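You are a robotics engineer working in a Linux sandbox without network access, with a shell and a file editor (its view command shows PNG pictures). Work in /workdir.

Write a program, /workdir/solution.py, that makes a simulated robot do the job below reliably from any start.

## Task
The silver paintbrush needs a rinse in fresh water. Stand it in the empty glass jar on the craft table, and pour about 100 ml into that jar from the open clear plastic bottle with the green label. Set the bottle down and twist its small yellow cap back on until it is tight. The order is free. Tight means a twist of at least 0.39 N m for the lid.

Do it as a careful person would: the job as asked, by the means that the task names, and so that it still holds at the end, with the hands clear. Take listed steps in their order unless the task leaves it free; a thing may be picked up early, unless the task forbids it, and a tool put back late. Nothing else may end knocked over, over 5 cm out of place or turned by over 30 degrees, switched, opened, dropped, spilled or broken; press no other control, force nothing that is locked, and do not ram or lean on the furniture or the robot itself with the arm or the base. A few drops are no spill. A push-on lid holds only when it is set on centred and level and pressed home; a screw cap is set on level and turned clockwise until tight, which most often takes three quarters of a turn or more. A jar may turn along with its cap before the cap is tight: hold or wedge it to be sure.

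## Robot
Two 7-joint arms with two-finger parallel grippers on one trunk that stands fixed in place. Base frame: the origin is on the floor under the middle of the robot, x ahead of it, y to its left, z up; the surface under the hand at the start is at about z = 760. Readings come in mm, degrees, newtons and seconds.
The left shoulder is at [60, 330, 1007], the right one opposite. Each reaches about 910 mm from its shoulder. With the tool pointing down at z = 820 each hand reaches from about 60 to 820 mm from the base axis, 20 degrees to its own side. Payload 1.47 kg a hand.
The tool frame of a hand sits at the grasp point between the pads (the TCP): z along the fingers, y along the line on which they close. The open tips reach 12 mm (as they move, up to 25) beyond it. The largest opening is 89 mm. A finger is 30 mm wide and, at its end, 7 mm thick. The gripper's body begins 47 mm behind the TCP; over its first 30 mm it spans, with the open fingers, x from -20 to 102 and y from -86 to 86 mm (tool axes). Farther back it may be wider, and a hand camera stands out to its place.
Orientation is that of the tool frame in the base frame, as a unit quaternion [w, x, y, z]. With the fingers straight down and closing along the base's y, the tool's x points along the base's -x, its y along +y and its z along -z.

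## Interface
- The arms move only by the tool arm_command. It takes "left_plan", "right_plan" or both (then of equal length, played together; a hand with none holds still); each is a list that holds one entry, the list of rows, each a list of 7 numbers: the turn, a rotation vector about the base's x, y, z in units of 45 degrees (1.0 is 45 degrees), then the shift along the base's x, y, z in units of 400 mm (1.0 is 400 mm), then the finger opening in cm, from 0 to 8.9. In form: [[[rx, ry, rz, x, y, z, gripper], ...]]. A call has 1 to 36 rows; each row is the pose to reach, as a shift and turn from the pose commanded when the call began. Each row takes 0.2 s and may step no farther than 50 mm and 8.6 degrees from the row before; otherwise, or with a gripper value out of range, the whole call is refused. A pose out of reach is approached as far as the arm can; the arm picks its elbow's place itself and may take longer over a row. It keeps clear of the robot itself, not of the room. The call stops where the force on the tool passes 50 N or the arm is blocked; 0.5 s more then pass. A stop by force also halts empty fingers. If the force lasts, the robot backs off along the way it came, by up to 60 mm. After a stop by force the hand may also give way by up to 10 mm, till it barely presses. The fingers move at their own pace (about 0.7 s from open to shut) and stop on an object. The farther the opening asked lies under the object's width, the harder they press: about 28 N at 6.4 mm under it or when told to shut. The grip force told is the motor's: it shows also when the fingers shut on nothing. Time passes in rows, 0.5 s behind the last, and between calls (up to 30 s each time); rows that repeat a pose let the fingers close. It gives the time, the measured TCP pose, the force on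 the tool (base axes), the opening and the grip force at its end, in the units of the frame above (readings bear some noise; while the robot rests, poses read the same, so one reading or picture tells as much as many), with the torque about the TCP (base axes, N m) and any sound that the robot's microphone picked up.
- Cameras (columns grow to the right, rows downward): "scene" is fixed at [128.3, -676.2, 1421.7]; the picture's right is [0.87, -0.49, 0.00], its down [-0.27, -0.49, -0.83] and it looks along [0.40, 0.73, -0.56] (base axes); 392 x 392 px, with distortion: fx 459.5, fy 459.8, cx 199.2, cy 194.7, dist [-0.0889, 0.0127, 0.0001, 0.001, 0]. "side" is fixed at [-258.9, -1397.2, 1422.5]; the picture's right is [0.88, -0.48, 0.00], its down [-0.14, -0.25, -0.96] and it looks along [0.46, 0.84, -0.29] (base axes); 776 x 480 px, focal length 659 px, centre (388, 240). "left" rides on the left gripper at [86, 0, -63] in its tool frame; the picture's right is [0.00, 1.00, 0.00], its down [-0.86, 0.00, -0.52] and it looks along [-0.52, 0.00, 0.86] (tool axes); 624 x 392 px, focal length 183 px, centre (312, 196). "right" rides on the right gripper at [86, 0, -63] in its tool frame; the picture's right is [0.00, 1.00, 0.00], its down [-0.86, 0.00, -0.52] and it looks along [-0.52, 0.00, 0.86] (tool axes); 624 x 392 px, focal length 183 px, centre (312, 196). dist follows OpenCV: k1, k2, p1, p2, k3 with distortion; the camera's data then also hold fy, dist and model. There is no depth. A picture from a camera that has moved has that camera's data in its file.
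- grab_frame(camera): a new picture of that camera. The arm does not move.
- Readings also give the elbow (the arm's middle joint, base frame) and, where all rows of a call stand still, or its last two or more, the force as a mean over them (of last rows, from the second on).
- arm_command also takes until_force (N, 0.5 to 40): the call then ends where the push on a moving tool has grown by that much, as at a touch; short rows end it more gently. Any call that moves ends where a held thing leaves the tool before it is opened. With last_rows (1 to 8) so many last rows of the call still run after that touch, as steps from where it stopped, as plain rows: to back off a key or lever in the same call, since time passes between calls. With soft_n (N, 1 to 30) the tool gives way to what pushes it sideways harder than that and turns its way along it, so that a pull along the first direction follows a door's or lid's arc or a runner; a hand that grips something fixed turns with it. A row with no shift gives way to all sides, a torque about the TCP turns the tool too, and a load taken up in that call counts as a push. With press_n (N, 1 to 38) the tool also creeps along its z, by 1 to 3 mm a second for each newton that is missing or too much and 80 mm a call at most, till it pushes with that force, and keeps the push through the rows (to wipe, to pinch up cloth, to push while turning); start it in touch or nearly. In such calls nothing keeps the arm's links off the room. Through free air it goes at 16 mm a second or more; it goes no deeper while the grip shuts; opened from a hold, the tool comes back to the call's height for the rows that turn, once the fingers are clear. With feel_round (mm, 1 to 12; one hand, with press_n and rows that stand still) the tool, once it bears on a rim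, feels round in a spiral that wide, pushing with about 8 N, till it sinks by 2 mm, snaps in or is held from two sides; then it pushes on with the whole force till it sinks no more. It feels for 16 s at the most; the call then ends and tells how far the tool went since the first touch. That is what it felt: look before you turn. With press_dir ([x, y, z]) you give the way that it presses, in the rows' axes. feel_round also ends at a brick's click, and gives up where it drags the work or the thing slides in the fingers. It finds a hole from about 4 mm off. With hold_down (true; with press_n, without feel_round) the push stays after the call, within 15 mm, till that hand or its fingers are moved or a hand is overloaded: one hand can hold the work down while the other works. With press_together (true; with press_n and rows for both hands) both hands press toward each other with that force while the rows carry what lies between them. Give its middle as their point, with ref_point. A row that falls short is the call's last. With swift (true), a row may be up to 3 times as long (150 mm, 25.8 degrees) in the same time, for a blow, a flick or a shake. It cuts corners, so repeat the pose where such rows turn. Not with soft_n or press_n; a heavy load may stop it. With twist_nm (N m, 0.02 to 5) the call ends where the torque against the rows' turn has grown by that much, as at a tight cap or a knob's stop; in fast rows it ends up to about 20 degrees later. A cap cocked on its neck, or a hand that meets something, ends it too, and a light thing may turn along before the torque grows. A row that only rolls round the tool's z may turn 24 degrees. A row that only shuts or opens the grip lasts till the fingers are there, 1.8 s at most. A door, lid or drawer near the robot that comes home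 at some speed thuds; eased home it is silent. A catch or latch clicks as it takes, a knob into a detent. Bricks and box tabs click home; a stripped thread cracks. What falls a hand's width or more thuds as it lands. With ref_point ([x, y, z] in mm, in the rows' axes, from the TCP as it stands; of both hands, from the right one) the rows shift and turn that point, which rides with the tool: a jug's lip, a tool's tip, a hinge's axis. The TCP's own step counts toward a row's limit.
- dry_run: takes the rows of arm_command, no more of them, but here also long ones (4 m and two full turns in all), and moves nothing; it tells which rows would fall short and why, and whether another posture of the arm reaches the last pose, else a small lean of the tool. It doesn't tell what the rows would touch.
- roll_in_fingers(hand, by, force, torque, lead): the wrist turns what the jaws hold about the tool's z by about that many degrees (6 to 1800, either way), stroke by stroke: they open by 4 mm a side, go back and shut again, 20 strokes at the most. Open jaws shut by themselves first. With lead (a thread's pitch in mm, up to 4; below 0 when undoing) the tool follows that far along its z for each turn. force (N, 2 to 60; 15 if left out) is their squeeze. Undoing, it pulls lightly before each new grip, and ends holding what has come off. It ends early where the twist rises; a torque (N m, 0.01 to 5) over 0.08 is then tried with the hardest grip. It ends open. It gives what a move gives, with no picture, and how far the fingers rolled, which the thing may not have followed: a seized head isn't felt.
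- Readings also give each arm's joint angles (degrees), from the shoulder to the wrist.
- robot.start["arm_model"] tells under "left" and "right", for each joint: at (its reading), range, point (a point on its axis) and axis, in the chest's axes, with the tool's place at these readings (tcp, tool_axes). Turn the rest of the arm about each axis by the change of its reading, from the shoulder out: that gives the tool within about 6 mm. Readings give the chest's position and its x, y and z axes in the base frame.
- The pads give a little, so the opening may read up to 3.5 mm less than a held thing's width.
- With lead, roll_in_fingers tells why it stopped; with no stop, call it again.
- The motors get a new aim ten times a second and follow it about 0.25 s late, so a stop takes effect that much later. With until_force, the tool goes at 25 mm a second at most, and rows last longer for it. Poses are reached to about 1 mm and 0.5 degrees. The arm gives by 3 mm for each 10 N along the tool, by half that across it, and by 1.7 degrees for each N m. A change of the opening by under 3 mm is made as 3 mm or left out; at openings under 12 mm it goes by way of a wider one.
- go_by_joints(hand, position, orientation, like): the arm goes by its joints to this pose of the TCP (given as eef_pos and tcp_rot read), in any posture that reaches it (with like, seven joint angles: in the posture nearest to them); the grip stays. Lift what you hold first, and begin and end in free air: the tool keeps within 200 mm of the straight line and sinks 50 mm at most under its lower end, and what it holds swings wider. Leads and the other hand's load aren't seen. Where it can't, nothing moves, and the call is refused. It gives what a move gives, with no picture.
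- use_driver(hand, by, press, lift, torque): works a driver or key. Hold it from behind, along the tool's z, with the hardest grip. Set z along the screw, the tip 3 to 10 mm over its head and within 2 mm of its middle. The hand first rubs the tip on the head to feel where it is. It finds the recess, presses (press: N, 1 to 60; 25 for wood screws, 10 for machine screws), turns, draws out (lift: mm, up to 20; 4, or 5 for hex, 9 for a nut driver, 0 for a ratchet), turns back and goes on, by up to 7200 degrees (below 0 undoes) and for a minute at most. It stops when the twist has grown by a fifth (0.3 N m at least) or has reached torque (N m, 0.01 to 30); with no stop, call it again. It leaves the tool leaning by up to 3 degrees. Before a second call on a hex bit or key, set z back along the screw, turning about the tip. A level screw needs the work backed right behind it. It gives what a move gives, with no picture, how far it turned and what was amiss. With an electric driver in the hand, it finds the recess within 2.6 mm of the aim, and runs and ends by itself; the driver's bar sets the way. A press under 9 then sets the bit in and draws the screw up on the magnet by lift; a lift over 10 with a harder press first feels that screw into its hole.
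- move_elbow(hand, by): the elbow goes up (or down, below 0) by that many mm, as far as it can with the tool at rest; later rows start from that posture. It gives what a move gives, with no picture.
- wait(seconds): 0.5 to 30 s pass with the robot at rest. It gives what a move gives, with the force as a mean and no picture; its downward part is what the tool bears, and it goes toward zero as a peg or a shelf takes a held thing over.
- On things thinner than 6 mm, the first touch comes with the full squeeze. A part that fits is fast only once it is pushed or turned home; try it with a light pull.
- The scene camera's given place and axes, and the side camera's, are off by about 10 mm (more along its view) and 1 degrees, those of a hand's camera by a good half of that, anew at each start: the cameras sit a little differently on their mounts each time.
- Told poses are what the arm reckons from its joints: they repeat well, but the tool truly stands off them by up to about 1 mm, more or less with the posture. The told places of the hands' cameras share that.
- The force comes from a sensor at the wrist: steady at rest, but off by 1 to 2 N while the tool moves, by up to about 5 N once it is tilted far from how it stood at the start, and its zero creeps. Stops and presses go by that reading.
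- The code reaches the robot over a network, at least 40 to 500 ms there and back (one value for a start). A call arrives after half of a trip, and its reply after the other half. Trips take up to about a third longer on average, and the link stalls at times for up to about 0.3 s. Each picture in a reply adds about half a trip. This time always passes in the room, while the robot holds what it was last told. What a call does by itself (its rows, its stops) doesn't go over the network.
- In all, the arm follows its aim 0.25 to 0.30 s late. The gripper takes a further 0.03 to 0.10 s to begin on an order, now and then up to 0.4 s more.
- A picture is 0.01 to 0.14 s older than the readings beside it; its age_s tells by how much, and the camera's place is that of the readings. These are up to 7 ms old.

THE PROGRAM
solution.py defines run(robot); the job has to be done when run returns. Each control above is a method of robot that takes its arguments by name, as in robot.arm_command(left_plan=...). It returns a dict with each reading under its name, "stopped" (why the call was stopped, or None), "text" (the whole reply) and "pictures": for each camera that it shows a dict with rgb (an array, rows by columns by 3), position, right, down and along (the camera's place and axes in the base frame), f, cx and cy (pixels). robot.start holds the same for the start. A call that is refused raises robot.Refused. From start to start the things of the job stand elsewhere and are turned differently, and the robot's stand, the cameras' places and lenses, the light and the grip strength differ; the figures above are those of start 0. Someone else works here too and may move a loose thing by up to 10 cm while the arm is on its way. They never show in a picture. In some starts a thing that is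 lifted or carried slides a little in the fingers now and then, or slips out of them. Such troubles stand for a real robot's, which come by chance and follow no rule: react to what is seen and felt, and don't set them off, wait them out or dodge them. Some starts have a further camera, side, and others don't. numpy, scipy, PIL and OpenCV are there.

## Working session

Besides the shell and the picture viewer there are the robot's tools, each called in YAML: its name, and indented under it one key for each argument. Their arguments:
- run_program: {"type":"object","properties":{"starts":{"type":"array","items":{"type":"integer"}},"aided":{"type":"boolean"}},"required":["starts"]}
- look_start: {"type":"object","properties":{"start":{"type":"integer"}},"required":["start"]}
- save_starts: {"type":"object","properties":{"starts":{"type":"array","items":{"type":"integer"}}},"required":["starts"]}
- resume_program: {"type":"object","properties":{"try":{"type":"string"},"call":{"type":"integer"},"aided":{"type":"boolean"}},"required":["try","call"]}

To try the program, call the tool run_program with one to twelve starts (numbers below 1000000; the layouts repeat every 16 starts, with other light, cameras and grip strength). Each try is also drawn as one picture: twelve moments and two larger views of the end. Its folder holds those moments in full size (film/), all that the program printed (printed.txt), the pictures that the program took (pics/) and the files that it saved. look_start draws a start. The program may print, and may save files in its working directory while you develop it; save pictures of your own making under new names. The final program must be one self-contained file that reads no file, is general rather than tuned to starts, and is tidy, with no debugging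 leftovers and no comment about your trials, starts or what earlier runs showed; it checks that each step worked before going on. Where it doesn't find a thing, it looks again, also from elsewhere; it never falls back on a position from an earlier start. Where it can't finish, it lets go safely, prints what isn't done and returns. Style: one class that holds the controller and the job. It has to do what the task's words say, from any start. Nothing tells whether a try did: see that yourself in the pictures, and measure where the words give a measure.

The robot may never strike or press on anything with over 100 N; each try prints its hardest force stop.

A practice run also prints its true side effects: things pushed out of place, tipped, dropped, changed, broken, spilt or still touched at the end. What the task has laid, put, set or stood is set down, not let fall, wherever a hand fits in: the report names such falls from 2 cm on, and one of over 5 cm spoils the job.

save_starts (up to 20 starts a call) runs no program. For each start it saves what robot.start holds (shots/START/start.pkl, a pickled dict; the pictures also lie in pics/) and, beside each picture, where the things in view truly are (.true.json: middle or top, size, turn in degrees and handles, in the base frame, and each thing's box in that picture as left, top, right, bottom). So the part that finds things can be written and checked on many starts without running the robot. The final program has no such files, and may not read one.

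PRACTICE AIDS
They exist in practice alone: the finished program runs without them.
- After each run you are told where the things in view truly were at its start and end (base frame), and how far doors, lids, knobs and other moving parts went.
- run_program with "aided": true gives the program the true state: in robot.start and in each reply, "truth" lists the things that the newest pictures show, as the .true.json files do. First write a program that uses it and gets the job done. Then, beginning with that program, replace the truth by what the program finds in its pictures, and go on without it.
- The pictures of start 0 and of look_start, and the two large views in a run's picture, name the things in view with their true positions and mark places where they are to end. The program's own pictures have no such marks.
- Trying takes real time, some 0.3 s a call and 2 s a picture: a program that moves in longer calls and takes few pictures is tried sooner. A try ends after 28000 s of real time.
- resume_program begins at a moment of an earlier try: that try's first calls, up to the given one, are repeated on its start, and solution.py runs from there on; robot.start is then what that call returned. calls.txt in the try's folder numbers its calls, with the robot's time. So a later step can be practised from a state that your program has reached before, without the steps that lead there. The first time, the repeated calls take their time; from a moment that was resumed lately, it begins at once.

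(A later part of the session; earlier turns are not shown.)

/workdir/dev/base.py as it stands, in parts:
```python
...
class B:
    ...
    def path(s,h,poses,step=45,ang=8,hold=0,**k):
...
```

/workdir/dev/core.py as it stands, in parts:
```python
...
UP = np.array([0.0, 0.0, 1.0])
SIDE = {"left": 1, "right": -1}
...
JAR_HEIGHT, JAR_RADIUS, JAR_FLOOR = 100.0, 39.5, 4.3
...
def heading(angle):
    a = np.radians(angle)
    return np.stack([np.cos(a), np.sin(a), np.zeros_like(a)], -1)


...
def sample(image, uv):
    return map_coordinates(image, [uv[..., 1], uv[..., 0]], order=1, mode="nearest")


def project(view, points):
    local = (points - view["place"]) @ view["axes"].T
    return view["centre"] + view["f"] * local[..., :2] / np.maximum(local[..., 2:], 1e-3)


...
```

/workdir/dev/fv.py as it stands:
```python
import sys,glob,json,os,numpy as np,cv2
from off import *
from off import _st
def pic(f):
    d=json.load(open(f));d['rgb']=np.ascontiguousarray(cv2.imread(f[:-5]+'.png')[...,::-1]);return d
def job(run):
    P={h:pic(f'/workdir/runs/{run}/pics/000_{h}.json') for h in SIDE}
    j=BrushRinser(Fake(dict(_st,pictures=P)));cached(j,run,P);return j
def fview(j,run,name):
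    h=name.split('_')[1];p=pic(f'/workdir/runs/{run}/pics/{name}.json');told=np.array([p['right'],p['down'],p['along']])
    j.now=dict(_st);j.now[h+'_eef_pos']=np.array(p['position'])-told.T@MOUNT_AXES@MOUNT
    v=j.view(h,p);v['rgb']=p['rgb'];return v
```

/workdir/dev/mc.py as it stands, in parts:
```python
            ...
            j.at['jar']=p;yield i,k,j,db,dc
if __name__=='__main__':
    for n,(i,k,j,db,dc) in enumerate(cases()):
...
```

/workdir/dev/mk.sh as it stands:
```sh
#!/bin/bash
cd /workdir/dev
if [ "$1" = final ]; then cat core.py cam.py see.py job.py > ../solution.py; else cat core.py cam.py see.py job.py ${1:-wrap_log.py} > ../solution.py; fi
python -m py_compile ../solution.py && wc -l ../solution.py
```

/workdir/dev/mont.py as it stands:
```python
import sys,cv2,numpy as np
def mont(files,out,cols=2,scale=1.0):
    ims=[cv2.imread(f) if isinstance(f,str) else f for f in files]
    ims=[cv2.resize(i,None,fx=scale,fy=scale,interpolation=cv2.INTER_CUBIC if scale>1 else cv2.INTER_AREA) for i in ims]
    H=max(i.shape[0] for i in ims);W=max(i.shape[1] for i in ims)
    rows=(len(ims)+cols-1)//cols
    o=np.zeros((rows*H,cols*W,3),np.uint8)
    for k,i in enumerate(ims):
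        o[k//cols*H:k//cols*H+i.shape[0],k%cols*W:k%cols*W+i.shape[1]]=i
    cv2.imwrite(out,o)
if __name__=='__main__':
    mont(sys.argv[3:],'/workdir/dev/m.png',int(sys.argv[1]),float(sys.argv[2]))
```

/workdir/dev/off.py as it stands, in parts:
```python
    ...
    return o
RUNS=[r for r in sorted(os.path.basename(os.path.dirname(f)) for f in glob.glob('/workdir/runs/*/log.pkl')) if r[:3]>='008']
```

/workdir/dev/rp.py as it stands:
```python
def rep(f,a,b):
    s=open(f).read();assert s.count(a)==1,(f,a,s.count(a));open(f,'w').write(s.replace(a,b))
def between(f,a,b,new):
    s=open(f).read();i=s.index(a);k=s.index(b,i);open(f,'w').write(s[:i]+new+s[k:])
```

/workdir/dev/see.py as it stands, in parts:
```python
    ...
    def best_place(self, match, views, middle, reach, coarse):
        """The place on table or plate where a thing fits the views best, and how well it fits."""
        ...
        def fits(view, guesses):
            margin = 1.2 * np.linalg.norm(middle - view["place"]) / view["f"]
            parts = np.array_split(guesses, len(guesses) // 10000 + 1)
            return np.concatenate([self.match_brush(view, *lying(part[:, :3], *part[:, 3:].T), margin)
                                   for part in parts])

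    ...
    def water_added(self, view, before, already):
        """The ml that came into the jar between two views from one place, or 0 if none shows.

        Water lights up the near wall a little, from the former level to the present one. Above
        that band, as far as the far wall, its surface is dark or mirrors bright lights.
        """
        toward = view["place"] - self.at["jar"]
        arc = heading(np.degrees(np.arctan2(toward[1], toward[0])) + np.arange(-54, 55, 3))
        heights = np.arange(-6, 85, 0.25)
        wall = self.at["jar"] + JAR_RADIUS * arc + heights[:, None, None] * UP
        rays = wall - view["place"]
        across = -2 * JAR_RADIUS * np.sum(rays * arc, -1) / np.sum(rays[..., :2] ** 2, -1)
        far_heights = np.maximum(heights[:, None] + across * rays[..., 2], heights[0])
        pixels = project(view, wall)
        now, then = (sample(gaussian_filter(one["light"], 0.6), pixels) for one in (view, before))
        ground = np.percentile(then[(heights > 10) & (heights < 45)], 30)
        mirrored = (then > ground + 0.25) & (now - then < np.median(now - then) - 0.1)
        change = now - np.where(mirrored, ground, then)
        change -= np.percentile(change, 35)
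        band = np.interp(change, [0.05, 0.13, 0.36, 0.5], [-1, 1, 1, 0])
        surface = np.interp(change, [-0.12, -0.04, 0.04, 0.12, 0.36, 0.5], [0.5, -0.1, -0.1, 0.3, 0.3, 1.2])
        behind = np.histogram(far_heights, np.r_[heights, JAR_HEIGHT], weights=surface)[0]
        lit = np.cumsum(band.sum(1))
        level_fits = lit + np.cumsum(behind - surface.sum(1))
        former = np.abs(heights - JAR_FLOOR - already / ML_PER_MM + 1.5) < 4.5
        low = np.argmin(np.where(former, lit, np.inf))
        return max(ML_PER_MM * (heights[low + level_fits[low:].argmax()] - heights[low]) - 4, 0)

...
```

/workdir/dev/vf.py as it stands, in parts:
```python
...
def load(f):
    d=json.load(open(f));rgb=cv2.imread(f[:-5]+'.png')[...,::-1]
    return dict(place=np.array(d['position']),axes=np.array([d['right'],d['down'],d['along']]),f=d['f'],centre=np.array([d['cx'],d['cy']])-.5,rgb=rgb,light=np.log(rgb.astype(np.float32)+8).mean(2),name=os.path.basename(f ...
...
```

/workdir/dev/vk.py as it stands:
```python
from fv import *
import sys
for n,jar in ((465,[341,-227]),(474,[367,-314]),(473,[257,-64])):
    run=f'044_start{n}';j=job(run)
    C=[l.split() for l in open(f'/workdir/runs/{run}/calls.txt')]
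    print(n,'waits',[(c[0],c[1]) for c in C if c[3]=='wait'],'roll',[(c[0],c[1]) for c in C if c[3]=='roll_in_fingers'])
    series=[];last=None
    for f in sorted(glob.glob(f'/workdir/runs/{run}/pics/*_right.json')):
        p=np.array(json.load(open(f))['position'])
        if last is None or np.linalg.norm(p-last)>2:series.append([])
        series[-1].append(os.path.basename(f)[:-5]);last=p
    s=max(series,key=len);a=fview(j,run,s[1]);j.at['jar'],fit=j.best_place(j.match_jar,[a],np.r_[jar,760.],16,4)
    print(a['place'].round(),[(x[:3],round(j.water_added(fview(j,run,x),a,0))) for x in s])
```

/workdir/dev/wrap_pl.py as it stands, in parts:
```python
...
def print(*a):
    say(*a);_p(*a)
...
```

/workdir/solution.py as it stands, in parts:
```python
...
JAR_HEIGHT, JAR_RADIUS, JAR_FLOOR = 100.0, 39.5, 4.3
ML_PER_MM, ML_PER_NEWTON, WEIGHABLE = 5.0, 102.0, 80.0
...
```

View /workdir/dev/m.png

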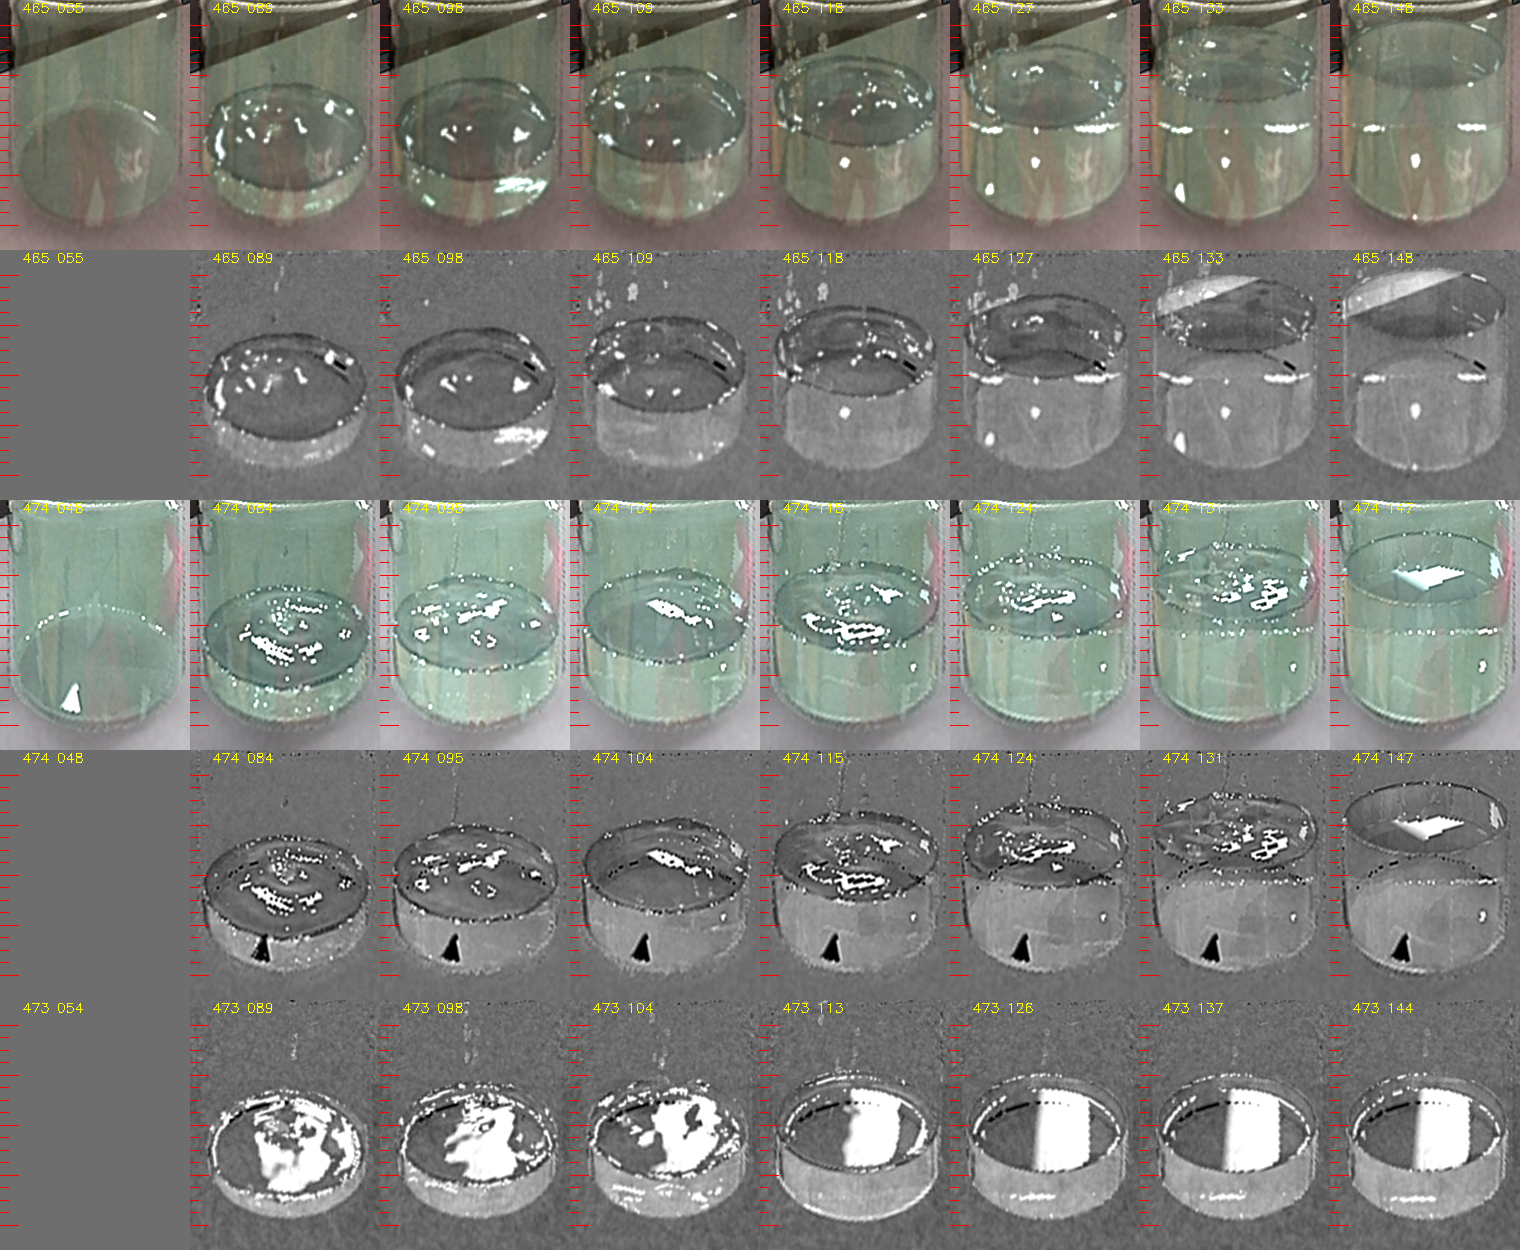

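```bash
cd /workdir/dev; nproc; cat > wd.py <<'E'
# collect the wall samples of every pour series seen so far
from fv import *
from multiprocessing import Pool
def one(run):
    try:
        j=job(run);out=[]
        for h in SIDE:
            series=[];last=None
            for f in sorted(glob.glob(f'/workdir/runs/{run}/pics/*_{h}.json')):
                d=json.load(open(f));p=np.array(d['position'])
                if last is None or np.linalg.norm(p-last)>2:series.append([])
                series[-1].append(os.path.basename(f)[:-5]);last=p
            for s in series:
                if len(s)<9:continue
                a=fview(j,run,s[1]);al=a['axes'][2];guess=a['place']+al*(795-a['place'][2])/al[2];guess[2]=760
                c,fit=j.best_place(j.match_jar,[a],guess,30,4)
                toward=a['place']-c;arc=heading(np.degrees(np.arctan2(toward[1],toward[0]))+np.arange(-54,55,3));heights=np.arange(-6,85,0.25)
                pix=project(a,c+JAR_RADIUS*arc+heights[:,None,None]*UP);S=[]
                for x in s[1:]:
                    l=np.log(cv2.imread(f'/workdir/runs/{run}/pics/{x}.png').astype(np.float32)+8).mean(2)-j.cast[h].mean()
                    S.append(sample(gaussian_filter(l,0.6),pix).astype(np.float16))
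                out.append(dict(run=run,names=s[1:],jar=c,fit=fit[0],place=a['place'],S=np.array(S)))
        return out
    except Exception as e:print(run,repr(e));return []
if __name__=='__main__':
    runs=[os.path.basename(r) for r in sorted(glob.glob('/workdir/runs/*')) if os.path.basename(r)[:3] in ('032','033','034','035','036','038','039','040','042','044')]
    with Pool(os.cpu_count()) as p:D=sum(p.map(one,runs,1),[])
    pickle.dump(D,open('wd.pkl','wb'));print(len(runs),len(D))
E
time OMP_NUM_THREADS=1 timeout 200 python wd.py; python - <<'E'
import pickle,numpy as np
np.set_printoptions(linewidth=250,suppress=True)
D=pickle.load(open('/workdir/dev/wd.pkl','rb'));H=np.arange(-6,85,0.25)
for d in D:
    if d['run'][-3:] in('465','474','473','467'):
        S=d['S'].astype(float)
        for k in (16,21,26,len(S)-1):
            if k>=len(S):continue
            c=S[k]-S[0];print(d['run'][-3:],d['names'][k][:3],'p35 %.3f'%np.percentile(c,35),(100*np.median(c,1)[::10]).round().astype(int))
E
```

```text
2
032_start130 FileNotFoundError(2, 'No such file or directory')
033_start130 FileNotFoundError(2, 'No such file or directory')
88 87
465 093 p35 -0.066 [ -4  -3  -2   2   7   7   7   7   4  -9  -7  -7  -8  -7  -6  -7  -7  -9  -8  -8 -10 -11 -11  -6  -6  -5  -5  -5  -5  -5  -5  -5  -5  -5  -6  -6  -5]
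465 104 p35 0.043 [ 6  7  8 12 18 18 16 16 16 15 11  1  2  2  2  4  4  4  4  4  2  0 -2  2  2  0  4  5  5  5  5  5  5  5  5  5  5]
465 116 p35 -0.020 [ 0  0  0  5 11  9  9  8  8  7  6  7  7  7  1 -2 -3 -3  1 -2 -4 -5 -5 -5 -3 -4 -4 -3 -2 -2 -1 -2 -2 -1 -2 -2 -2]
465 148 p35 0.023 [ 0  0  1 11 11  9  9  9  9  9  9 10 10 10  9  9 11 10 10  9  8  4  2  3 -2 -7 -5 -4 -2  2  2  1  5  6  4  2  1]
467 115 p35 0.121 [ 9 10 11 16 27 29 30 30 29 11 11 15 12 12 11 12 13 13 13 14 13 12 12 12 13 12 13 14 15 15 16 16 16 15 13 12 13]
467 125 p35 0.043 [ 1  2  3  9 20 20 21 22 22 20 21  8  5  2  2  5  5  5  5  7  7  4  4  4  5  4  5  5  6  7  7  7  7  6  4  4  4]
467 132 p35 0.172 [14 15 17 28 34 33 34 34 35 35 34 34 20 14 15 16 16 16 17 19 19 17 15 15 17 17 18 16 19 20 20 20 20 19 17 17 18]
473 091 p35 -0.078 [-9 -9 -8 -5 11 14 13  4 -8 -4 -7 -6 -4 -1  0  3  3 -3 -7 -5 -8 -7 -6 -7 -7 -8 -7 -8 -8 -7 -7 -8 -7 -7 -7 -7 -8]
473 102 p35 -0.137 [-15 -15 -14 -12   4   7   8   6   8   8 -10 -12  -2  -9  -9 -11  -9 -11 -13 -12 -12  -9 -12 -10 -14 -12 -14 -13 -14 -14 -13 -14 -13 -13 -13 -13 -14]
473 113 p35 -0.051 [-6 -6 -5 14 18 15 15 15 14 14 12 -4 -4  3  2  0 -1 -3 -4 -3 -4 -4 -4 -5 -4 -3 -5 -5 -5 -5 -4 -5 -5 -5 -4 -5 -5]
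473 144 p35 -0.016 [-4 -4 -2  3 18 18 17 16 16 16 18 12  0  0  2  1  0  1 -2  0  1  0 -2  0  0 -1 -2 -1 -1 -2 -2 -2 -2 -1 -1 -1 -2]
474 086 p35 -0.016 [ 0  1  2  5 10 11 14 12  8 -7 -2 -4 -4 -4 -2 -2 -4 -6 -6 -3 -4 -2 -1 -2 -2 -2 -1 -1 -1 -1 -1 -1 -1 -1 -1  0 -1]
474 098 p35 -0.012 [ 0  0  2  7  8 10 11  9  9  9 11  3 -1 -1 -3 -4 -1 -1 -3 -5 -4 -3 -2 -2 -2 -2 -2 -1 -1  0  0  0 -1 -1  0  0 -1]
474 109 p35 -0.062 [ -6  -5  -3   4   4   5   5   4   4   5   4   3   1 -11 -10 -12 -10  -8 -10 -11  -8  -5  -6  -8  -7  -6  -6  -6  -6  -6  -6  -5  -6  -6  -5  -5  -6]
474 147 p35 -0.020 [-4 -4 -3  8  5  6  6  7  8  7  7  7  7  7  8  8  7  0 -1 -1 -3 -4 -7 -8 -7 -4  0 -1 -2 -2 -2 -1 -2 -3 -2 -2 -2]
real	0m27.326s
user	0m44.074s
sys	0m2.502s
```

```bash
cd /workdir/dev; cat > we.py <<'E'
import pickle,sys,numpy as np
from scipy.ndimage import gaussian_filter
np.set_printoptions(linewidth=250,suppress=True)
D=pickle.load(open('wd.pkl','rb'));heights=np.arange(-6,85,0.25);UP=np.array([0,0,1.])
def heading(a):a=np.radians(a);return np.stack([np.cos(a),np.sin(a),0*a],-1)
def gauge(d,k,ref=0.0,lo=0.5,hi=1.0,fade=1.0,already=0,info=False):
    t=d['place']-d['jar'];arc=heading(np.degrees(np.arctan2(t[1],t[0]))+np.arange(-54,55,3))
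    rays=d['jar']+39.5*arc+heights[:,None,None]*UP-d['place']
    across=-2*39.5*np.sum(rays*arc,-1)/np.sum(rays[...,:2]**2,-1);far=np.maximum(heights[:,None]+across*rays[...,2],heights[0])
    now,then=d['S'][k].astype(float),d['S'][0].astype(float)
    ground=np.percentile(then[(heights>10)&(heights<45)],30)
    mirrored=(then>ground+0.25)&(now-then<np.median(now-then)-0.1)
    change=now-np.where(mirrored,ground,then);change-=np.percentile(change,35);change*=fade
    former=np.abs(heights-4.3-already/5+1.5)<4.5
    c=gaussian_filter(np.median(change,1),4)[np.abs(heights-4.3-already/5-4)<6].max()
    if ref:change/=np.clip(c/ref,lo,hi)
    band=np.interp(change,[0.05,0.13,0.36,0.5],[-1,1,1,0])
    surface=np.interp(change,[-0.12,-0.04,0.04,0.12,0.36,0.5],[0.5,-0.1,-0.1,0.3,0.3,1.2])
    behind=np.histogram(far,np.r_[heights,100],weights=surface)[0]
    lit=np.cumsum(band.sum(1));fits=lit+np.cumsum(behind-surface.sum(1))
    low=np.argmin(np.where(former,lit,np.inf))
    r=max(5*(heights[low+fits[low:].argmax()]-heights[low])-4,0)
    return (r,c) if info else r
if __name__=='__main__':
    good=[d for d in D if d['run'][-3:] not in('465','474') and gauge(d,-1)>60]
    C=np.array([gauge(d,-1,info=True)[1] for d in good]);print(len(good),'contrast',np.percentile(C,[0,5,25,50,75,95,100]).round(3))
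    print('lowest',[(d['run'][-3:],round(c,3)) for c,d in sorted(zip(C,good),key=lambda x:x[0])[:8]])
    old=[np.array([gauge(d,k) for k in range(len(d['S']))]) for d in good]
    dry=[np.arange(1,max(np.argmax(o>0)-1,1)) for o in old]
    print('dry contrast',np.percentile([gauge(d,k,info=True)[1] for d,ks in zip(good,dry) for k in ks],[50,90,99,100]).round(3))
    for ref,lo in ((0,1),(0.2,0.5),(0.22,0.45),(0.24,0.45),(0.22,0.35)):
        print('ref',ref,lo)
        for fade in (1,0.7,0.55):
            e=np.array([gauge(d,-1,ref,lo,fade=fade)-o[-1] for d,o in zip(good,old)])
            e2=np.array([gauge(d,k,ref,lo,fade=fade)-o[k] for d,o in zip(good,old) for k in (-2,-3,-4,-5)])
            print('   fade',fade,'last',np.percentile(e,[0,5,50,95,100]).round(),'flowing',np.percentile(e2,[0,2,50,98,100]).round())
        f=np.array([gauge(d,k,ref,lo) for d,ks in zip(good,dry) for k in ks]);print('   dry false',(f>0).sum(),len(f),f.max())
        for d in D:
            if d['run'][-3:] in('465','474'):print('  ',d['run'][-3:],[round(gauge(d,k,ref,lo)) for k in range(11,len(d['S']))])
E
time python we.py
```

```text
83 contrast [0.051 0.142 0.16  0.175 0.197 0.215 0.255]
lowest [('307', np.float64(0.051)), ('439', np.float64(0.132)), ('304', np.float64(0.139)), ('257', np.float64(0.141)), ('407', np.float64(0.142)), ('400', np.float64(0.143)), ('228', np.float64(0.144)), ('432', np.float64(0.144))]
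dry contrast [0.005 0.011 0.016 0.129]
ref 0 1
   fade 1 last [0. 0. 0. 0. 0.] flowing [0. 0. 0. 0. 0.]
   fade 0.7 last [-107.  -96.   -9.   -4.   -1.] flowing [-101.  -94.   -8.    1.   68.]
   fade 0.55 last [-117. -107.  -96.  -10.   -8.] flowing [-115. -105.  -75.    7.  115.]
   dry false 0 896 0
   465 [0, 22, 34, 47, 54, 60, 56, 74, 72, 76, 76, 77, 88, 88, 62, 61, 56, 51, 47, 40, 37, 14, 6, 0, 0, 0, 0]
   474 [0, 0, 35, 42, 55, 55, 61, 62, 66, 81, 85, 86, 88, 82, 82, 86, 78, 66, 72, 76, 77, 50, 48, 37, 25, 0, 84, 10, 127, 121, 0]
ref 0.2 0.5
   fade 1 last [-90.   0.   1.   6.  14.] flowing [-90.  -1.   0.   8.  12.]
   fade 0.7 last [-4. -1.  1.  6. 14.] flowing [-9. -4.  1.  8. 12.]
   fade 0.55 last [-4. -1.  1.  2.  9.] flowing [-9. -4.  0.  4. 84.]
   dry false 0 896 0
   465 [0, 32, 42, 56, 58, 70, 64, 82, 75, 87, 87, 105, 111, 116, 120, 134, 145, 151, 156, 167, 181, 188, 197, 217, 232, 224, 217]
   474 [0, 15, 44, 50, 58, 60, 67, 71, 76, 95, 100, 101, 118, 117, 118, 117, 127, 127, 138, 147, 157, 154, 157, 168, 164, 164, 172, 175, 175, 160, 166]
ref 0.22 0.45
   fade 1 last [-90.   0.   2.   8.  15.] flowing [-90.  -3.   2.  10.  12.]
   fade 0.7 last [-90.  -1.   2.   7.  15.] flowing [-86.  -3.   2.  10.  12.]
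   fade 0.55 last [-2.  0.  2.  5. 14.] flowing [-9. -2.  2.  6. 84.]
   dry false 0 896 0
   465 [0, 34, 42, 57, 60, 71, 65, 84, 80, 88, 91, 107, 112, 118, 121, 137, 146, 151, 158, 170, 181, 190, 198, 218, 238, 244, 235]
   474 [0, 15, 44, 51, 58, 62, 70, 72, 77, 97, 101, 102, 120, 118, 120, 118, 128, 128, 140, 147, 157, 155, 157, 168, 166, 165, 172, 175, 175, 160, 166]
ref 0.24 0.45
   fade 1 last [-90.   0.   4.   9.  15.] flowing [-90.  -4.   2.  11.  15.]
   fade 0.7 last [-90.   0.   4.   8.  15.] flowing [-86.  -3.   2.  10.  14.]
   fade 0.55 last [-1.  0.  2.  5. 14.] flowing [-9. -2.  2.  6. 84.]
   dry false 0 896 0
   465 [0, 35, 45, 58, 61, 72, 67, 85, 81, 91, 92, 108, 114, 120, 122, 138, 148, 152, 158, 170, 182, 190, 198, 218, 238, 244, 235]
   474 [0, 15, 46, 54, 60, 62, 71, 74, 78, 98, 104, 104, 121, 120, 121, 120, 128, 128, 140, 147, 158, 155, 158, 168, 166, 165, 172, 175, 175, 160, 167]
ref 0.22 0.35
   fade 1 last [-90.   0.   2.   8.  15.] flowing [-90.  -3.   2.  10.  12.]
   fade 0.7 last [-90.  -1.   2.   8.  15.] flowing [-90.  -4.   2.  10.  12.]
   fade 0.55 last [-90.  -1.   2.   8.  15.] flowing [-86.  -3.   2.  10.  25.]
   dry false 0 896 0
   465 [0, 34, 42, 57, 60, 71, 65, 84, 80, 88, 91, 107, 112, 118, 121, 137, 146, 151, 158, 170, 181, 190, 198, 224, 238, 245, 242]
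   474 [0, 2, 44, 51, 58, 62, 70, 72, 77, 97, 101, 102, 120, 118, 120, 118, 128, 128, 140, 147, 157, 155, 157, 168, 166, 165, 172, 175, 174, 160, 166]
real	0m46.504s
user	0m41.049s
sys	0m5.545s
```

```bash
cd /workdir/dev; cat > wf.py <<'E'
from we import *
import cv2
from mont import mont
good=[d for d in D if gauge(d,-1)>60 or d['run'][-3:] in('465','474')]
rows=sorted([(abs(gauge(d,-1,0.19,0.5)-gauge(d,-1)),i) for i,d in enumerate(good)])[::-1]
ims=[]
for e,i in rows[:9]:
    d=good[i];k=-1
    if d['run'][-3:]=='465':k=20
    if d['run'][-3:]=='474':k=21
    print(d['run'],d['names'][0],d['names'][k],d['jar'].round(),round(d['fit'],2),'old',gauge(d,k),'new',[gauge(d,k,r,0.5) for r in (0.17,0.18,0.19,0.2)],round(gauge(d,k,info=True)[1],3))
    c=d['S'][k].astype(float)-d['S'][0];c-=np.percentile(c,35)
    im=cv2.cvtColor(cv2.resize(np.clip(110+400*c[::-1],0,255).astype(np.uint8),(148,728)),8)
    for z in range(-5,81,5):cv2.line(im,(0,int((85-z)*8)),(10 if z%20 else 25,int((85-z)*8)),(0,0,255),1)
    cv2.putText(im,d['run'][-3:],(30,270),0,0.6,(0,255,255),1);ims.append(im[240:])
mont(ims,'m.png',9,1)
E
python wf.py
```

```text
044_start465 055_right 102_right [ 339. -226.  760.] 0.76 old 76.0 new [np.float64(83.5), np.float64(84.75), np.float64(87.25), np.float64(87.25)] 0.135
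044_start474 048_right 098_right [ 366. -310.  760.] 0.71 old 84.75 new [np.float64(97.25), np.float64(98.5), np.float64(99.75), np.float64(99.75)] 0.13
035_start307 138_left 187_left [ 400. -386.  760.] 0.58 old 89.75 new [0, 0, 0, 0] 0.051
040_start448 048_right 109_right [ 318. -155.  760.] 0.72 old 97.25 new [np.float64(108.5), np.float64(111.0), np.float64(111.0), np.float64(111.0)] 0.149
042_start461 114_right 174_right [ 333. -321.  760.] 0.79 old 103.5 new [np.float64(107.25), np.float64(109.75), np.float64(111.0), np.float64(112.25)] 0.152
040_start449 048_right 112_right [ 337. -226.  760.] 0.75 old 96.0 new [np.float64(101.0), np.float64(102.25), np.float64(102.25), np.float64(104.75)] 0.152
042_start452 048_right 107_right [ 305. -317.  760.] 0.75 old 97.25 new [np.float64(99.75), np.float64(102.25), np.float64(102.25), np.float64(103.5)] 0.151
036_start407 048_right 109_right [ 347. -197.  760.] 0.79 old 101.0 new [np.float64(103.5), np.float64(104.75), np.float64(106.0), np.float64(106.0)] 0.142
035_start304 048_right 121_right [ 320. -154.  760.] 0.76 old 107.25 new [np.float64(111.0), np.float64(112.25), np.float64(112.25), np.float64(113.5)] 0.139
```

View /workdir/dev/m.png

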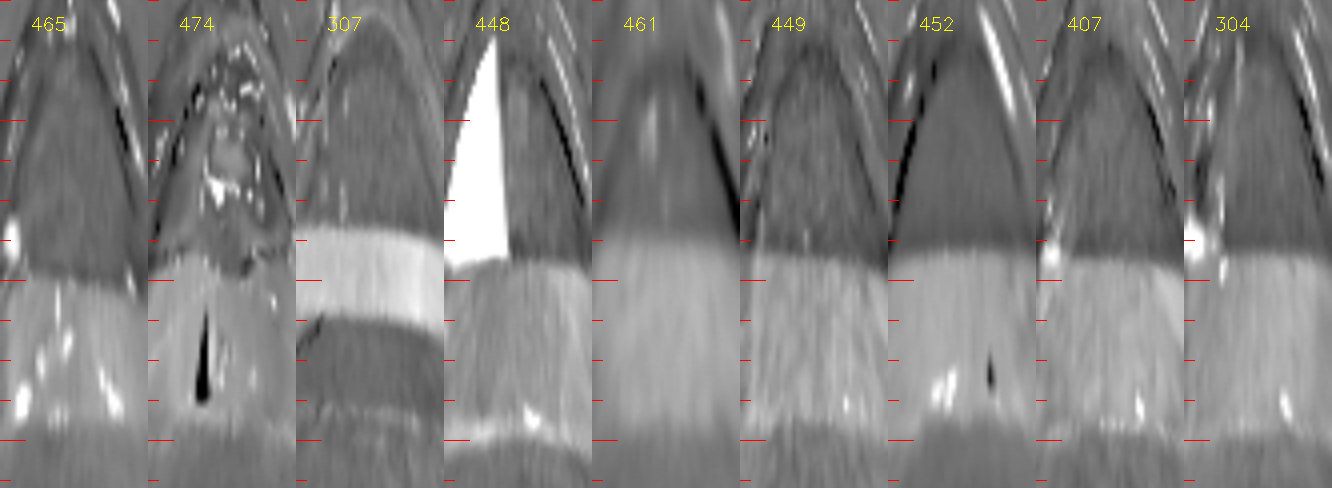

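```bash
cd /workdir/dev; python - <<'E'
from rp import *
rep('see.py','''        change -= np.percentile(change, 35)
''','''        change -= np.percentile(change, 35)
        over_former = heights - JAR_FLOOR - already / ML_PER_MM
        contrast = gaussian_filter(np.median(change, 1), 4)[np.abs(over_former - 4) < 6].max()
        change /= np.clip(contrast / 0.19, 0.5, 1)
''')
rep('see.py','''        former = np.abs(heights - JAR_FLOOR - already / ML_PER_MM + 1.5) < 4.5
        low = np.argmin(np.where(former, lit, np.inf))
''','''        low = np.argmin(np.where(np.abs(over_former + 1.5) < 4.5, lit, np.inf))
''')
rep('see.py','''        that band, as far as the far wall, its surface is dark or mirrors bright lights.
''','''        that band, as far as the far wall, its surface is dark or mirrors bright lights. The band's
        contrast depends on light and camera, so a faint one is first brought to the usual strength.
''')
E
./mk.sh final; awk 'length>110' ../solution.py | wc -l; python vk.py; python - <<'E'
import sys;sys.path.insert(0,'/workdir/dev')
from fv import *
run='035_start307';j=job(run);a=fview(j,run,'138_left');j.at['jar']=np.array([400,-386,760.])
print([(al,j.water_added(fview(j,run,'187_left'),a,al)) for al in (40,50,60)])
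E
```

```text
1340 ../solution.py
0
465 waits [('41', '96.0'), ('113', '187.4'), ('120', '207.0'), ('125', '223.0')] roll [('179', '377.1')]
[ 463. -344.  886.] [('041', 0), ('055', 0), ('057', 0), ('060', 0), ('062', 0), ('065', 0), ('067', 0), ('070', 0), ('072', 0), ('074', 0), ('077', 0), ('079', 0), ('082', 0), ('084', 30), ('086', 40), ('089', 54), ('091', 57), ('093', 67), ('095', 62), ('098', 80), ('100', 74), ('102', 86), ('104', 85), ('107', 102), ('109', 108), ('111', 115), ('113', 118), ('116', 135), ('118', 145), ('120', 148), ('122', 156), ('124', 166), ('127', 180), ('129', 186), ('131', 197), ('133', 216), ('140', 220), ('142', 224), ('148', 220)]
474 waits [('36', '80.4'), ('112', '164.9'), ('125', '191.6')] roll [('179', '343.9')]
[ 430. -477.  886.] [('035', 0), ('048', 0), ('050', 0), ('053', 0), ('055', 0), ('058', 0), ('060', 0), ('063', 0), ('065', 0), ('068', 0), ('070', 0), ('072', 0), ('075', 0), ('077', 14), ('080', 44), ('082', 48), ('084', 58), ('086', 60), ('089', 67), ('091', 68), ('093', 75), ('095', 94), ('098', 98), ('100', 100), ('102', 117), ('104', 116), ('106', 118), ('109', 116), ('111', 126), ('113', 127), ('115', 138), ('118', 146), ('120', 156), ('122', 152), ('124', 156), ('126', 168), ('129', 162), ('131', 164), ('137', 167), ('140', 174), ('142', 174), ('144', 160), ('147', 165)]
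473 waits [('41', '83.0')] roll [('176', '284.4')]
[416. -52. 881.] [('041', 0), ('054', 0), ('056', 0), ('059', 0), ('061', 0), ('063', 0), ('066', 0), ('068', 0), ('070', 0), ('073', 0), ('075', 0), ('077', 0), ('080', 0), ('082', 0), ('084', 14), ('087', 32), ('089', 38), ('091', 40), ('093', 50), ('095', 50), ('098', 60), ('100', 67), ('102', 71), ('104', 80), ('106', 78), ('109', 102), ('111', 88), ('113', 95), ('115', 96), ('118', 92), ('120', 91), ('122', 91), ('124', 90), ('126', 90), ('128', 90), ('131', 91), ('133', 92), ('135', 90), ('137', 92), ('139', 91), ('141', 97), ('144', 95)]
[(40, np.float64(53.5)), (50, np.float64(53.5)), (60, np.float64(53.5))]
```

run_program:
  starts: [465,474,475,476,477,478,479,480,481,482,483,484]

```text
start 465: the program ran to its end; ended at 425 s after 189 calls; force stops 0; side effects: none; picture: runs/045_start465/film.png
truly, at the start (base frame, mm): round paintbrush middle [676.0, -2.0, 777.0], turned 90.0 degrees; rinse jar top [341.0, -227.0, 765.0], turned -159.0 degrees; water bottle middle [497.0, -54.0, 866.0], turned -122.0 degrees; rinsing jar middle [341.0, -227.0, 810.0], turned -159.0 degrees; lid middle [400.0, 120.0, 766.0], turned -90.0 degrees
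truly, at the end (base frame, mm): round paintbrush middle [353.0, -246.0, 852.0], turned 120.0 degrees; rinse jar top [340.0, -226.0, 765.0], turned -159.0 degrees; water bottle middle [498.0, -54.0, 866.0], turned -127.0 degrees; rinsing jar middle [340.0, -226.0, 810.0], turned -159.0 degrees; lid middle [498.0, -54.0, 970.0], turned -2.0 degrees

start 474: the program ran to its end; ended at 421 s after 194 calls; force stops 0; side effects: none; picture: runs/045_start474/film.png
truly, at the start (base frame, mm): round paintbrush middle [626.0, 48.0, 777.0], turned 90.0 degrees; rinse jar top [367.0, -314.0, 765.0], turned 159.0 degrees; water bottle middle [241.0, -31.0, 866.0], turned 141.0 degrees; rinsing jar middle [367.0, -314.0, 810.0], turned 159.0 degrees; lid middle [350.0, 170.0, 766.0], turned -90.0 degrees; blank card middle [595.0, -285.0, 762.0], turned -92.0 degrees; happy birthday stamp middle [525.0, -420.0, 774.0], turned -86.0 degrees
truly, at the end (base frame, mm): round paintbrush middle [349.0, -327.0, 852.0], turned 20.0 degrees; rinse jar top [369.0, -314.0, 765.0], turned 159.0 degrees; water bottle middle [230.0, -37.0, 866.0], turned 135.0 degrees; rinsing jar middle [369.0, -314.0, 810.0], turned 159.0 degrees; lid middle [230.0, -37.0, 970.0], turned 2.0 degrees; happy birthday stamp middle [525.0, -420.0, 774.0], turned -86.0 degrees; sponge middle [515.0, 520.0, 776.0]; ochre paint pan middle [517.0, 328.0, 773.0], turned -60.0 degrees

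start 475: the program ran to its end; ended at 393 s after 196 calls; force stops 0; side effects: none; picture: runs/045_start475/film.png
truly, at the start (base frame, mm): round paintbrush middle [676.0, -2.0, 777.0], turned 90.0 degrees; rinse jar top [321.0, 46.0, 765.0], turned -3.0 degrees; water bottle middle [550.0, -83.0, 866.0], turned 16.0 degrees; rinsing jar middle [321.0, 46.0, 810.0], turned -3.0 degrees; lid middle [400.0, 120.0, 766.0], turned -90.0 degrees
truly, at the end (base frame, mm): round paintbrush middle [342.0, 36.0, 852.0], turned 159.0 degrees; rinse jar top [320.0, 46.0, 765.0], turned -3.0 degrees; water bottle middle [550.0, -82.0, 866.0], turned 16.0 degrees; rinsing jar middle [320.0, 46.0, 810.0], turned -3.0 degrees

start 476: the program ran to its end; ended at 381 s after 193 calls; force stops 0; side effects: none; picture: runs/045_start476/film.png
truly, at the start (base frame, mm): round paintbrush middle [676.0, 48.0, 777.0], turned 90.0 degrees; rinse jar top [430.0, -322.0, 765.0], turned 2.0 degrees; water bottle middle [521.0, -70.0, 866.0], turned 153.0 degrees; rinsing jar middle [430.0, -322.0, 810.0], turned 2.0 degrees; lid middle [400.0, 170.0, 766.0], turned -90.0 degrees; happy birthday stamp middle [575.0, -420.0, 774.0], turned -86.0 degrees; blank card middle [645.0, -285.0, 762.0], turned -92.0 degrees
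truly, at the end (base frame, mm): round paintbrush middle [437.0, -345.0, 852.0], turned 99.0 degrees; rinse jar top [430.0, -322.0, 765.0], turned 2.0 degrees; water bottle middle [522.0, -70.0, 866.0], turned 152.0 degrees; rinsing jar middle [430.0, -322.0, 810.0], turned 2.0 degrees; lid middle [522.0, -70.0, 970.0], turned 6.0 degrees
truly, parts that move: stamp press lid turns from 0 (shut) to 178 (open) degrees: -0.2 at the start, -0.2 to -0.2 on the way, -0.2 at the end

start 477: the program ran to its end; ended at 416 s after 188 calls; force stops 0; side effects: none; picture: runs/045_start477/film.png
truly, at the start (base frame, mm): round paintbrush middle [676.0, -51.0, 777.0], turned 90.0 degrees; rinse jar top [334.0, -322.0, 765.0], turned -14.0 degrees; water bottle middle [298.0, -31.0, 866.0], turned 85.0 degrees; rinsing jar middle [334.0, -322.0, 810.0], turned -14.0 degrees; lid middle [400.0, 70.0, 766.0], turned -90.0 degrees
truly, at the end (base frame, mm): round paintbrush middle [313.0, -331.0, 852.0], turned 19.0 degrees; rinse jar top [334.0, -322.0, 765.0], turned -13.0 degrees; water bottle middle [298.0, -31.0, 866.0], turned 78.0 degrees; rinsing jar middle [334.0, -322.0, 810.0], turned -13.0 degrees; lid middle [298.0, -31.0, 970.0], turned -10.0 degrees

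start 478: the program ran to its end; ended at 386 s after 188 calls; force stops 0; side effects: none; picture: runs/045_start478/film.png
truly, at the start (base frame, mm): round paintbrush middle [626.0, -52.0, 777.0], turned 90.0 degrees; rinse jar top [320.0, -340.0, 765.0], turned -84.0 degrees; water bottle middle [328.0, 3.0, 866.0], turned -76.0 degrees; rinsing jar middle [320.0, -340.0, 810.0], turned -84.0 degrees; lid middle [350.0, 70.0, 766.0], turned -90.0 degrees; sepia paint pan middle [571.0, 133.0, 774.0], turned -60.0 degrees; rust paint pan middle [544.0, 180.0, 774.0], turned -60.0 degrees; black paint pan middle [598.0, 85.0, 774.0], turned -60.0 degrees; ochre paint pan middle [517.0, 228.0, 773.0], turned -60.0 degrees; white paint pan middle [626.0, 37.0, 774.0], turned -60.0 degrees; navy paint pan middle [608.0, 153.0, 774.0], turned -60.0 degrees; violet paint pan middle [581.0, 201.0, 774.0], turned -60.0 degrees; balloon card middle [596.0, -38.0, 760.0], turned -90.0 degrees; indigo paint pan middle [635.0, 106.0, 774.0], turned -60.0 degrees; cobalt paint pan middle [554.0, 249.0, 773.0], turned -60.0 degrees; watercolour box middle [623.0, 162.0, 770.0], turned -60.0 degrees
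truly, at the end (base frame, mm): round paintbrush middle [314.0, -321.0, 852.0], turned -81.0 degrees; rinse jar top [320.0, -343.0, 765.0], turned -83.0 degrees; water bottle middle [323.0, 5.0, 866.0], turned -75.0 degrees; rinsing jar middle [320.0, -343.0, 810.0], turned -83.0 degrees; sponge middle [515.0, 420.0, 776.0]; happy birthday stamp middle [525.0, -520.0, 774.0], turned -86.0 degrees

start 479: the program ran to its end; ended at 465 s after 234 calls; force stops 0; side effects: none; picture: runs/045_start479/film.png
truly, at the start (base frame, mm): round paintbrush middle [626.0, 49.0, 777.0], turned 90.0 degrees; rinse jar top [327.0, 72.0, 765.0], turned -132.0 degrees; water bottle middle [540.0, -38.0, 866.0], turned 27.0 degrees; rinsing jar middle [327.0, 72.0, 810.0], turned -132.0 degrees; lid middle [350.0, 170.0, 766.0], turned -90.0 degrees; rust paint pan middle [544.0, 280.0, 774.0], turned -60.0 degrees; ochre paint pan middle [517.0, 328.0, 773.0], turned -60.0 degrees; sepia paint pan middle [571.0, 233.0, 774.0], turned -60.0 degrees; black paint pan middle [598.0, 185.0, 774.0], turned -60.0 degrees; violet paint pan middle [581.0, 301.0, 774.0], turned -60.0 degrees; cobalt paint pan middle [554.0, 349.0, 773.0], turned -60.0 degrees
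truly, at the end (base frame, mm): round paintbrush middle [277.0, 18.0, 852.0], turned 41.0 degrees; rinse jar top [295.0, 32.0, 765.0], turned -136.0 degrees; water bottle middle [540.0, -36.0, 866.0], turned 17.0 degrees; rinsing jar middle [295.0, 32.0, 810.0], turned -136.0 degrees; happy birthday stamp middle [525.0, -420.0, 774.0], turned -86.0 degrees; sponge middle [515.0, 520.0, 776.0]; ochre paint pan middle [517.0, 328.0, 773.0], turned -60.0 degrees

start 480: the program ran to its end; ended at 428 s after 218 calls; force stops 0; side effects: none; picture: runs/045_start480/film.png
truly, at the start (base frame, mm): round paintbrush middle [626.0, -52.0, 777.0], turned 90.0 degrees; rinse jar top [324.0, -156.0, 765.0], turned -31.0 degrees; water bottle middle [421.0, -47.0, 866.0], turned -77.0 degrees; rinsing jar middle [324.0, -156.0, 810.0], turned -31.0 degrees; lid middle [350.0, 70.0, 766.0], turned -90.0 degrees; rust paint pan middle [544.0, 180.0, 774.0], turned -60.0 degrees; ochre paint pan middle [517.0, 228.0, 773.0], turned -60.0 degrees; sepia paint pan middle [571.0, 133.0, 774.0], turned -60.0 degrees; violet paint pan middle [581.0, 201.0, 774.0], turned -60.0 degrees; cobalt paint pan middle [554.0, 249.0, 773.0], turned -60.0 degrees; black paint pan middle [598.0, 85.0, 774.0], turned -60.0 degrees; navy paint pan middle [608.0, 153.0, 774.0], turned -60.0 degrees; watercolour box middle [623.0, 162.0, 770.0], turned -60.0 degrees; indigo paint pan middle [635.0, 106.0, 774.0], turned -60.0 degrees; white paint pan middle [626.0, 37.0, 774.0], turned -60.0 degrees; pine paint pan middle [617.0, 222.0, 774.0], turned -60.0 degrees
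truly, at the end (base frame, mm): round paintbrush middle [341.0, -170.0, 852.0], turned 140.0 degrees; rinse jar top [323.0, -156.0, 765.0], turned -31.0 degrees; water bottle middle [421.0, -49.0, 866.0], turned -77.0 degrees; rinsing jar middle [323.0, -156.0, 810.0], turned -31.0 degrees; lid middle [421.0, -49.0, 970.0], turned 8.0 degrees; sponge middle [515.0, 420.0, 776.0]; happy birthday stamp middle [525.0, -520.0, 774.0], turned -86.0 degrees

start 481: the program ran to its end; ended at 360 s after 193 calls; force stops 0; side effects: none; picture: runs/045_start481/film.png
truly, at the start (base frame, mm): round paintbrush middle [676.0, -2.0, 777.0], turned 90.0 degrees; rinse jar top [341.0, -227.0, 765.0], turned -159.0 degrees; water bottle middle [497.0, -54.0, 866.0], turned -122.0 degrees; rinsing jar middle [341.0, -227.0, 810.0], turned -159.0 degrees; lid middle [400.0, 120.0, 766.0], turned -90.0 degrees
truly, at the end (base frame, mm): round paintbrush middle [319.0, -227.0, 852.0], turned -1.0 degrees; rinse jar top [343.0, -227.0, 765.0], turned -159.0 degrees; water bottle middle [497.0, -66.0, 866.0], turned -135.0 degrees; rinsing jar middle [343.0, -227.0, 810.0], turned -159.0 degrees; lid middle [497.0, -66.0, 970.0], turned -10.0 degrees

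start 482: the program ran to its end; ended at 501 s after 229 calls; force stops 0; side effects: none; picture: runs/045_start482/film.png
truly, at the start (base frame, mm): round paintbrush middle [626.0, -1.0, 777.0], turned 90.0 degrees; rinse jar top [322.0, -28.0, 765.0], turned 83.0 degrees; water bottle middle [332.0, 218.0, 866.0], turned -143.0 degrees; rinsing jar middle [322.0, -28.0, 810.0], turned 83.0 degrees; lid middle [350.0, 120.0, 766.0], turned -90.0 degrees; balloon card middle [596.0, 12.0, 760.0], turned -90.0 degrees; ochre paint pan middle [517.0, 278.0, 773.0], turned -60.0 degrees; white paint pan middle [626.0, 87.0, 774.0], turned -60.0 degrees; rust paint pan middle [544.0, 230.0, 774.0], turned -60.0 degrees
truly, at the end (base frame, mm): round paintbrush middle [348.0, -98.0, 852.0], turned 164.0 degrees; rinse jar top [326.0, -89.0, 765.0], turned 82.0 degrees; water bottle middle [332.0, 216.0, 866.0], turned -146.0 degrees; rinsing jar middle [326.0, -89.0, 810.0], turned 82.0 degrees; lid middle [332.0, 216.0, 970.0], turned 3.0 degrees; sponge middle [515.0, 470.0, 776.0]; happy birthday stamp middle [525.0, -470.0, 774.0], turned -86.0 degrees

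start 483: the program ran to its end; ended at 598 s after 303 calls; force stops 0; side effects: none; picture: runs/045_start483/film.png
truly, at the start (base frame, mm): round paintbrush middle [626.0, -51.0, 777.0], turned 90.0 degrees; rinse jar top [400.0, -385.0, 765.0], turned 172.0 degrees; water bottle middle [221.0, -104.0, 866.0], turned -107.0 degrees; rinsing jar middle [400.0, -385.0, 810.0], turned 172.0 degrees; lid middle [350.0, 70.0, 766.0], turned -90.0 degrees; balloon card middle [596.0, -38.0, 760.0], turned -90.0 degrees; black paint pan middle [598.0, 85.0, 774.0], turned -60.0 degrees; sepia paint pan middle [571.0, 133.0, 774.0], turned -60.0 degrees; white paint pan middle [626.0, 37.0, 774.0], turned -60.0 degrees; rust paint pan middle [544.0, 180.0, 774.0], turned -60.0 degrees; indigo paint pan middle [635.0, 106.0, 774.0], turned -60.0 degrees; ochre paint pan middle [517.0, 228.0, 773.0], turned -60.0 degrees; navy paint pan middle [608.0, 154.0, 774.0], turned -60.0 degrees; purple paint pan middle [662.0, 58.0, 774.0], turned -60.0 degrees; violet paint pan middle [581.0, 201.0, 774.0], turned -60.0 degrees; watercolour box middle [623.0, 162.0, 770.0], turned -60.0 degrees
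truly, at the end (base frame, mm): round paintbrush middle [405.0, -405.0, 852.0], turned 100.0 degrees; rinse jar top [400.0, -383.0, 765.0], turned 172.0 degrees; water bottle middle [211.0, -95.0, 866.0], turned -90.0 degrees; rinsing jar middle [400.0, -383.0, 810.0], turned 172.0 degrees; lid middle [211.0, -95.0, 970.0], turned 0.0 degrees; sponge middle [515.0, 420.0, 776.0]; happy birthday stamp middle [525.0, -520.0, 774.0], turned -86.0 degrees
truly, parts that move: stamp press lid turns from 0 (shut) to 178 (open) degrees: -0.2 at the start, -0.2 to -0.2 on the way, -0.2 at the end

start 484: the program ran to its end; ended at 400 s after 192 calls; force stops 0; side effects: none; picture: runs/045_start484/film.png
truly, at the start (base frame, mm): round paintbrush middle [676.0, -52.0, 777.0], turned 90.0 degrees; rinse jar top [306.0, -317.0, 765.0], turned 71.0 degrees; water bottle middle [379.0, -12.0, 866.0], turned -51.0 degrees; rinsing jar middle [306.0, -317.0, 810.0], turned 71.0 degrees; lid middle [400.0, 70.0, 766.0], turned -90.0 degrees
truly, at the end (base frame, mm): round paintbrush middle [286.0, -326.0, 852.0], turned 19.0 degrees; rinse jar top [307.0, -316.0, 765.0], turned 71.0 degrees; water bottle middle [375.0, -14.0, 866.0], turned -60.0 degrees; rinsing jar middle [307.0, -316.0, 810.0], turned 71.0 degrees; lid middle [375.0, -14.0, 970.0], turned 10.0 degrees
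```

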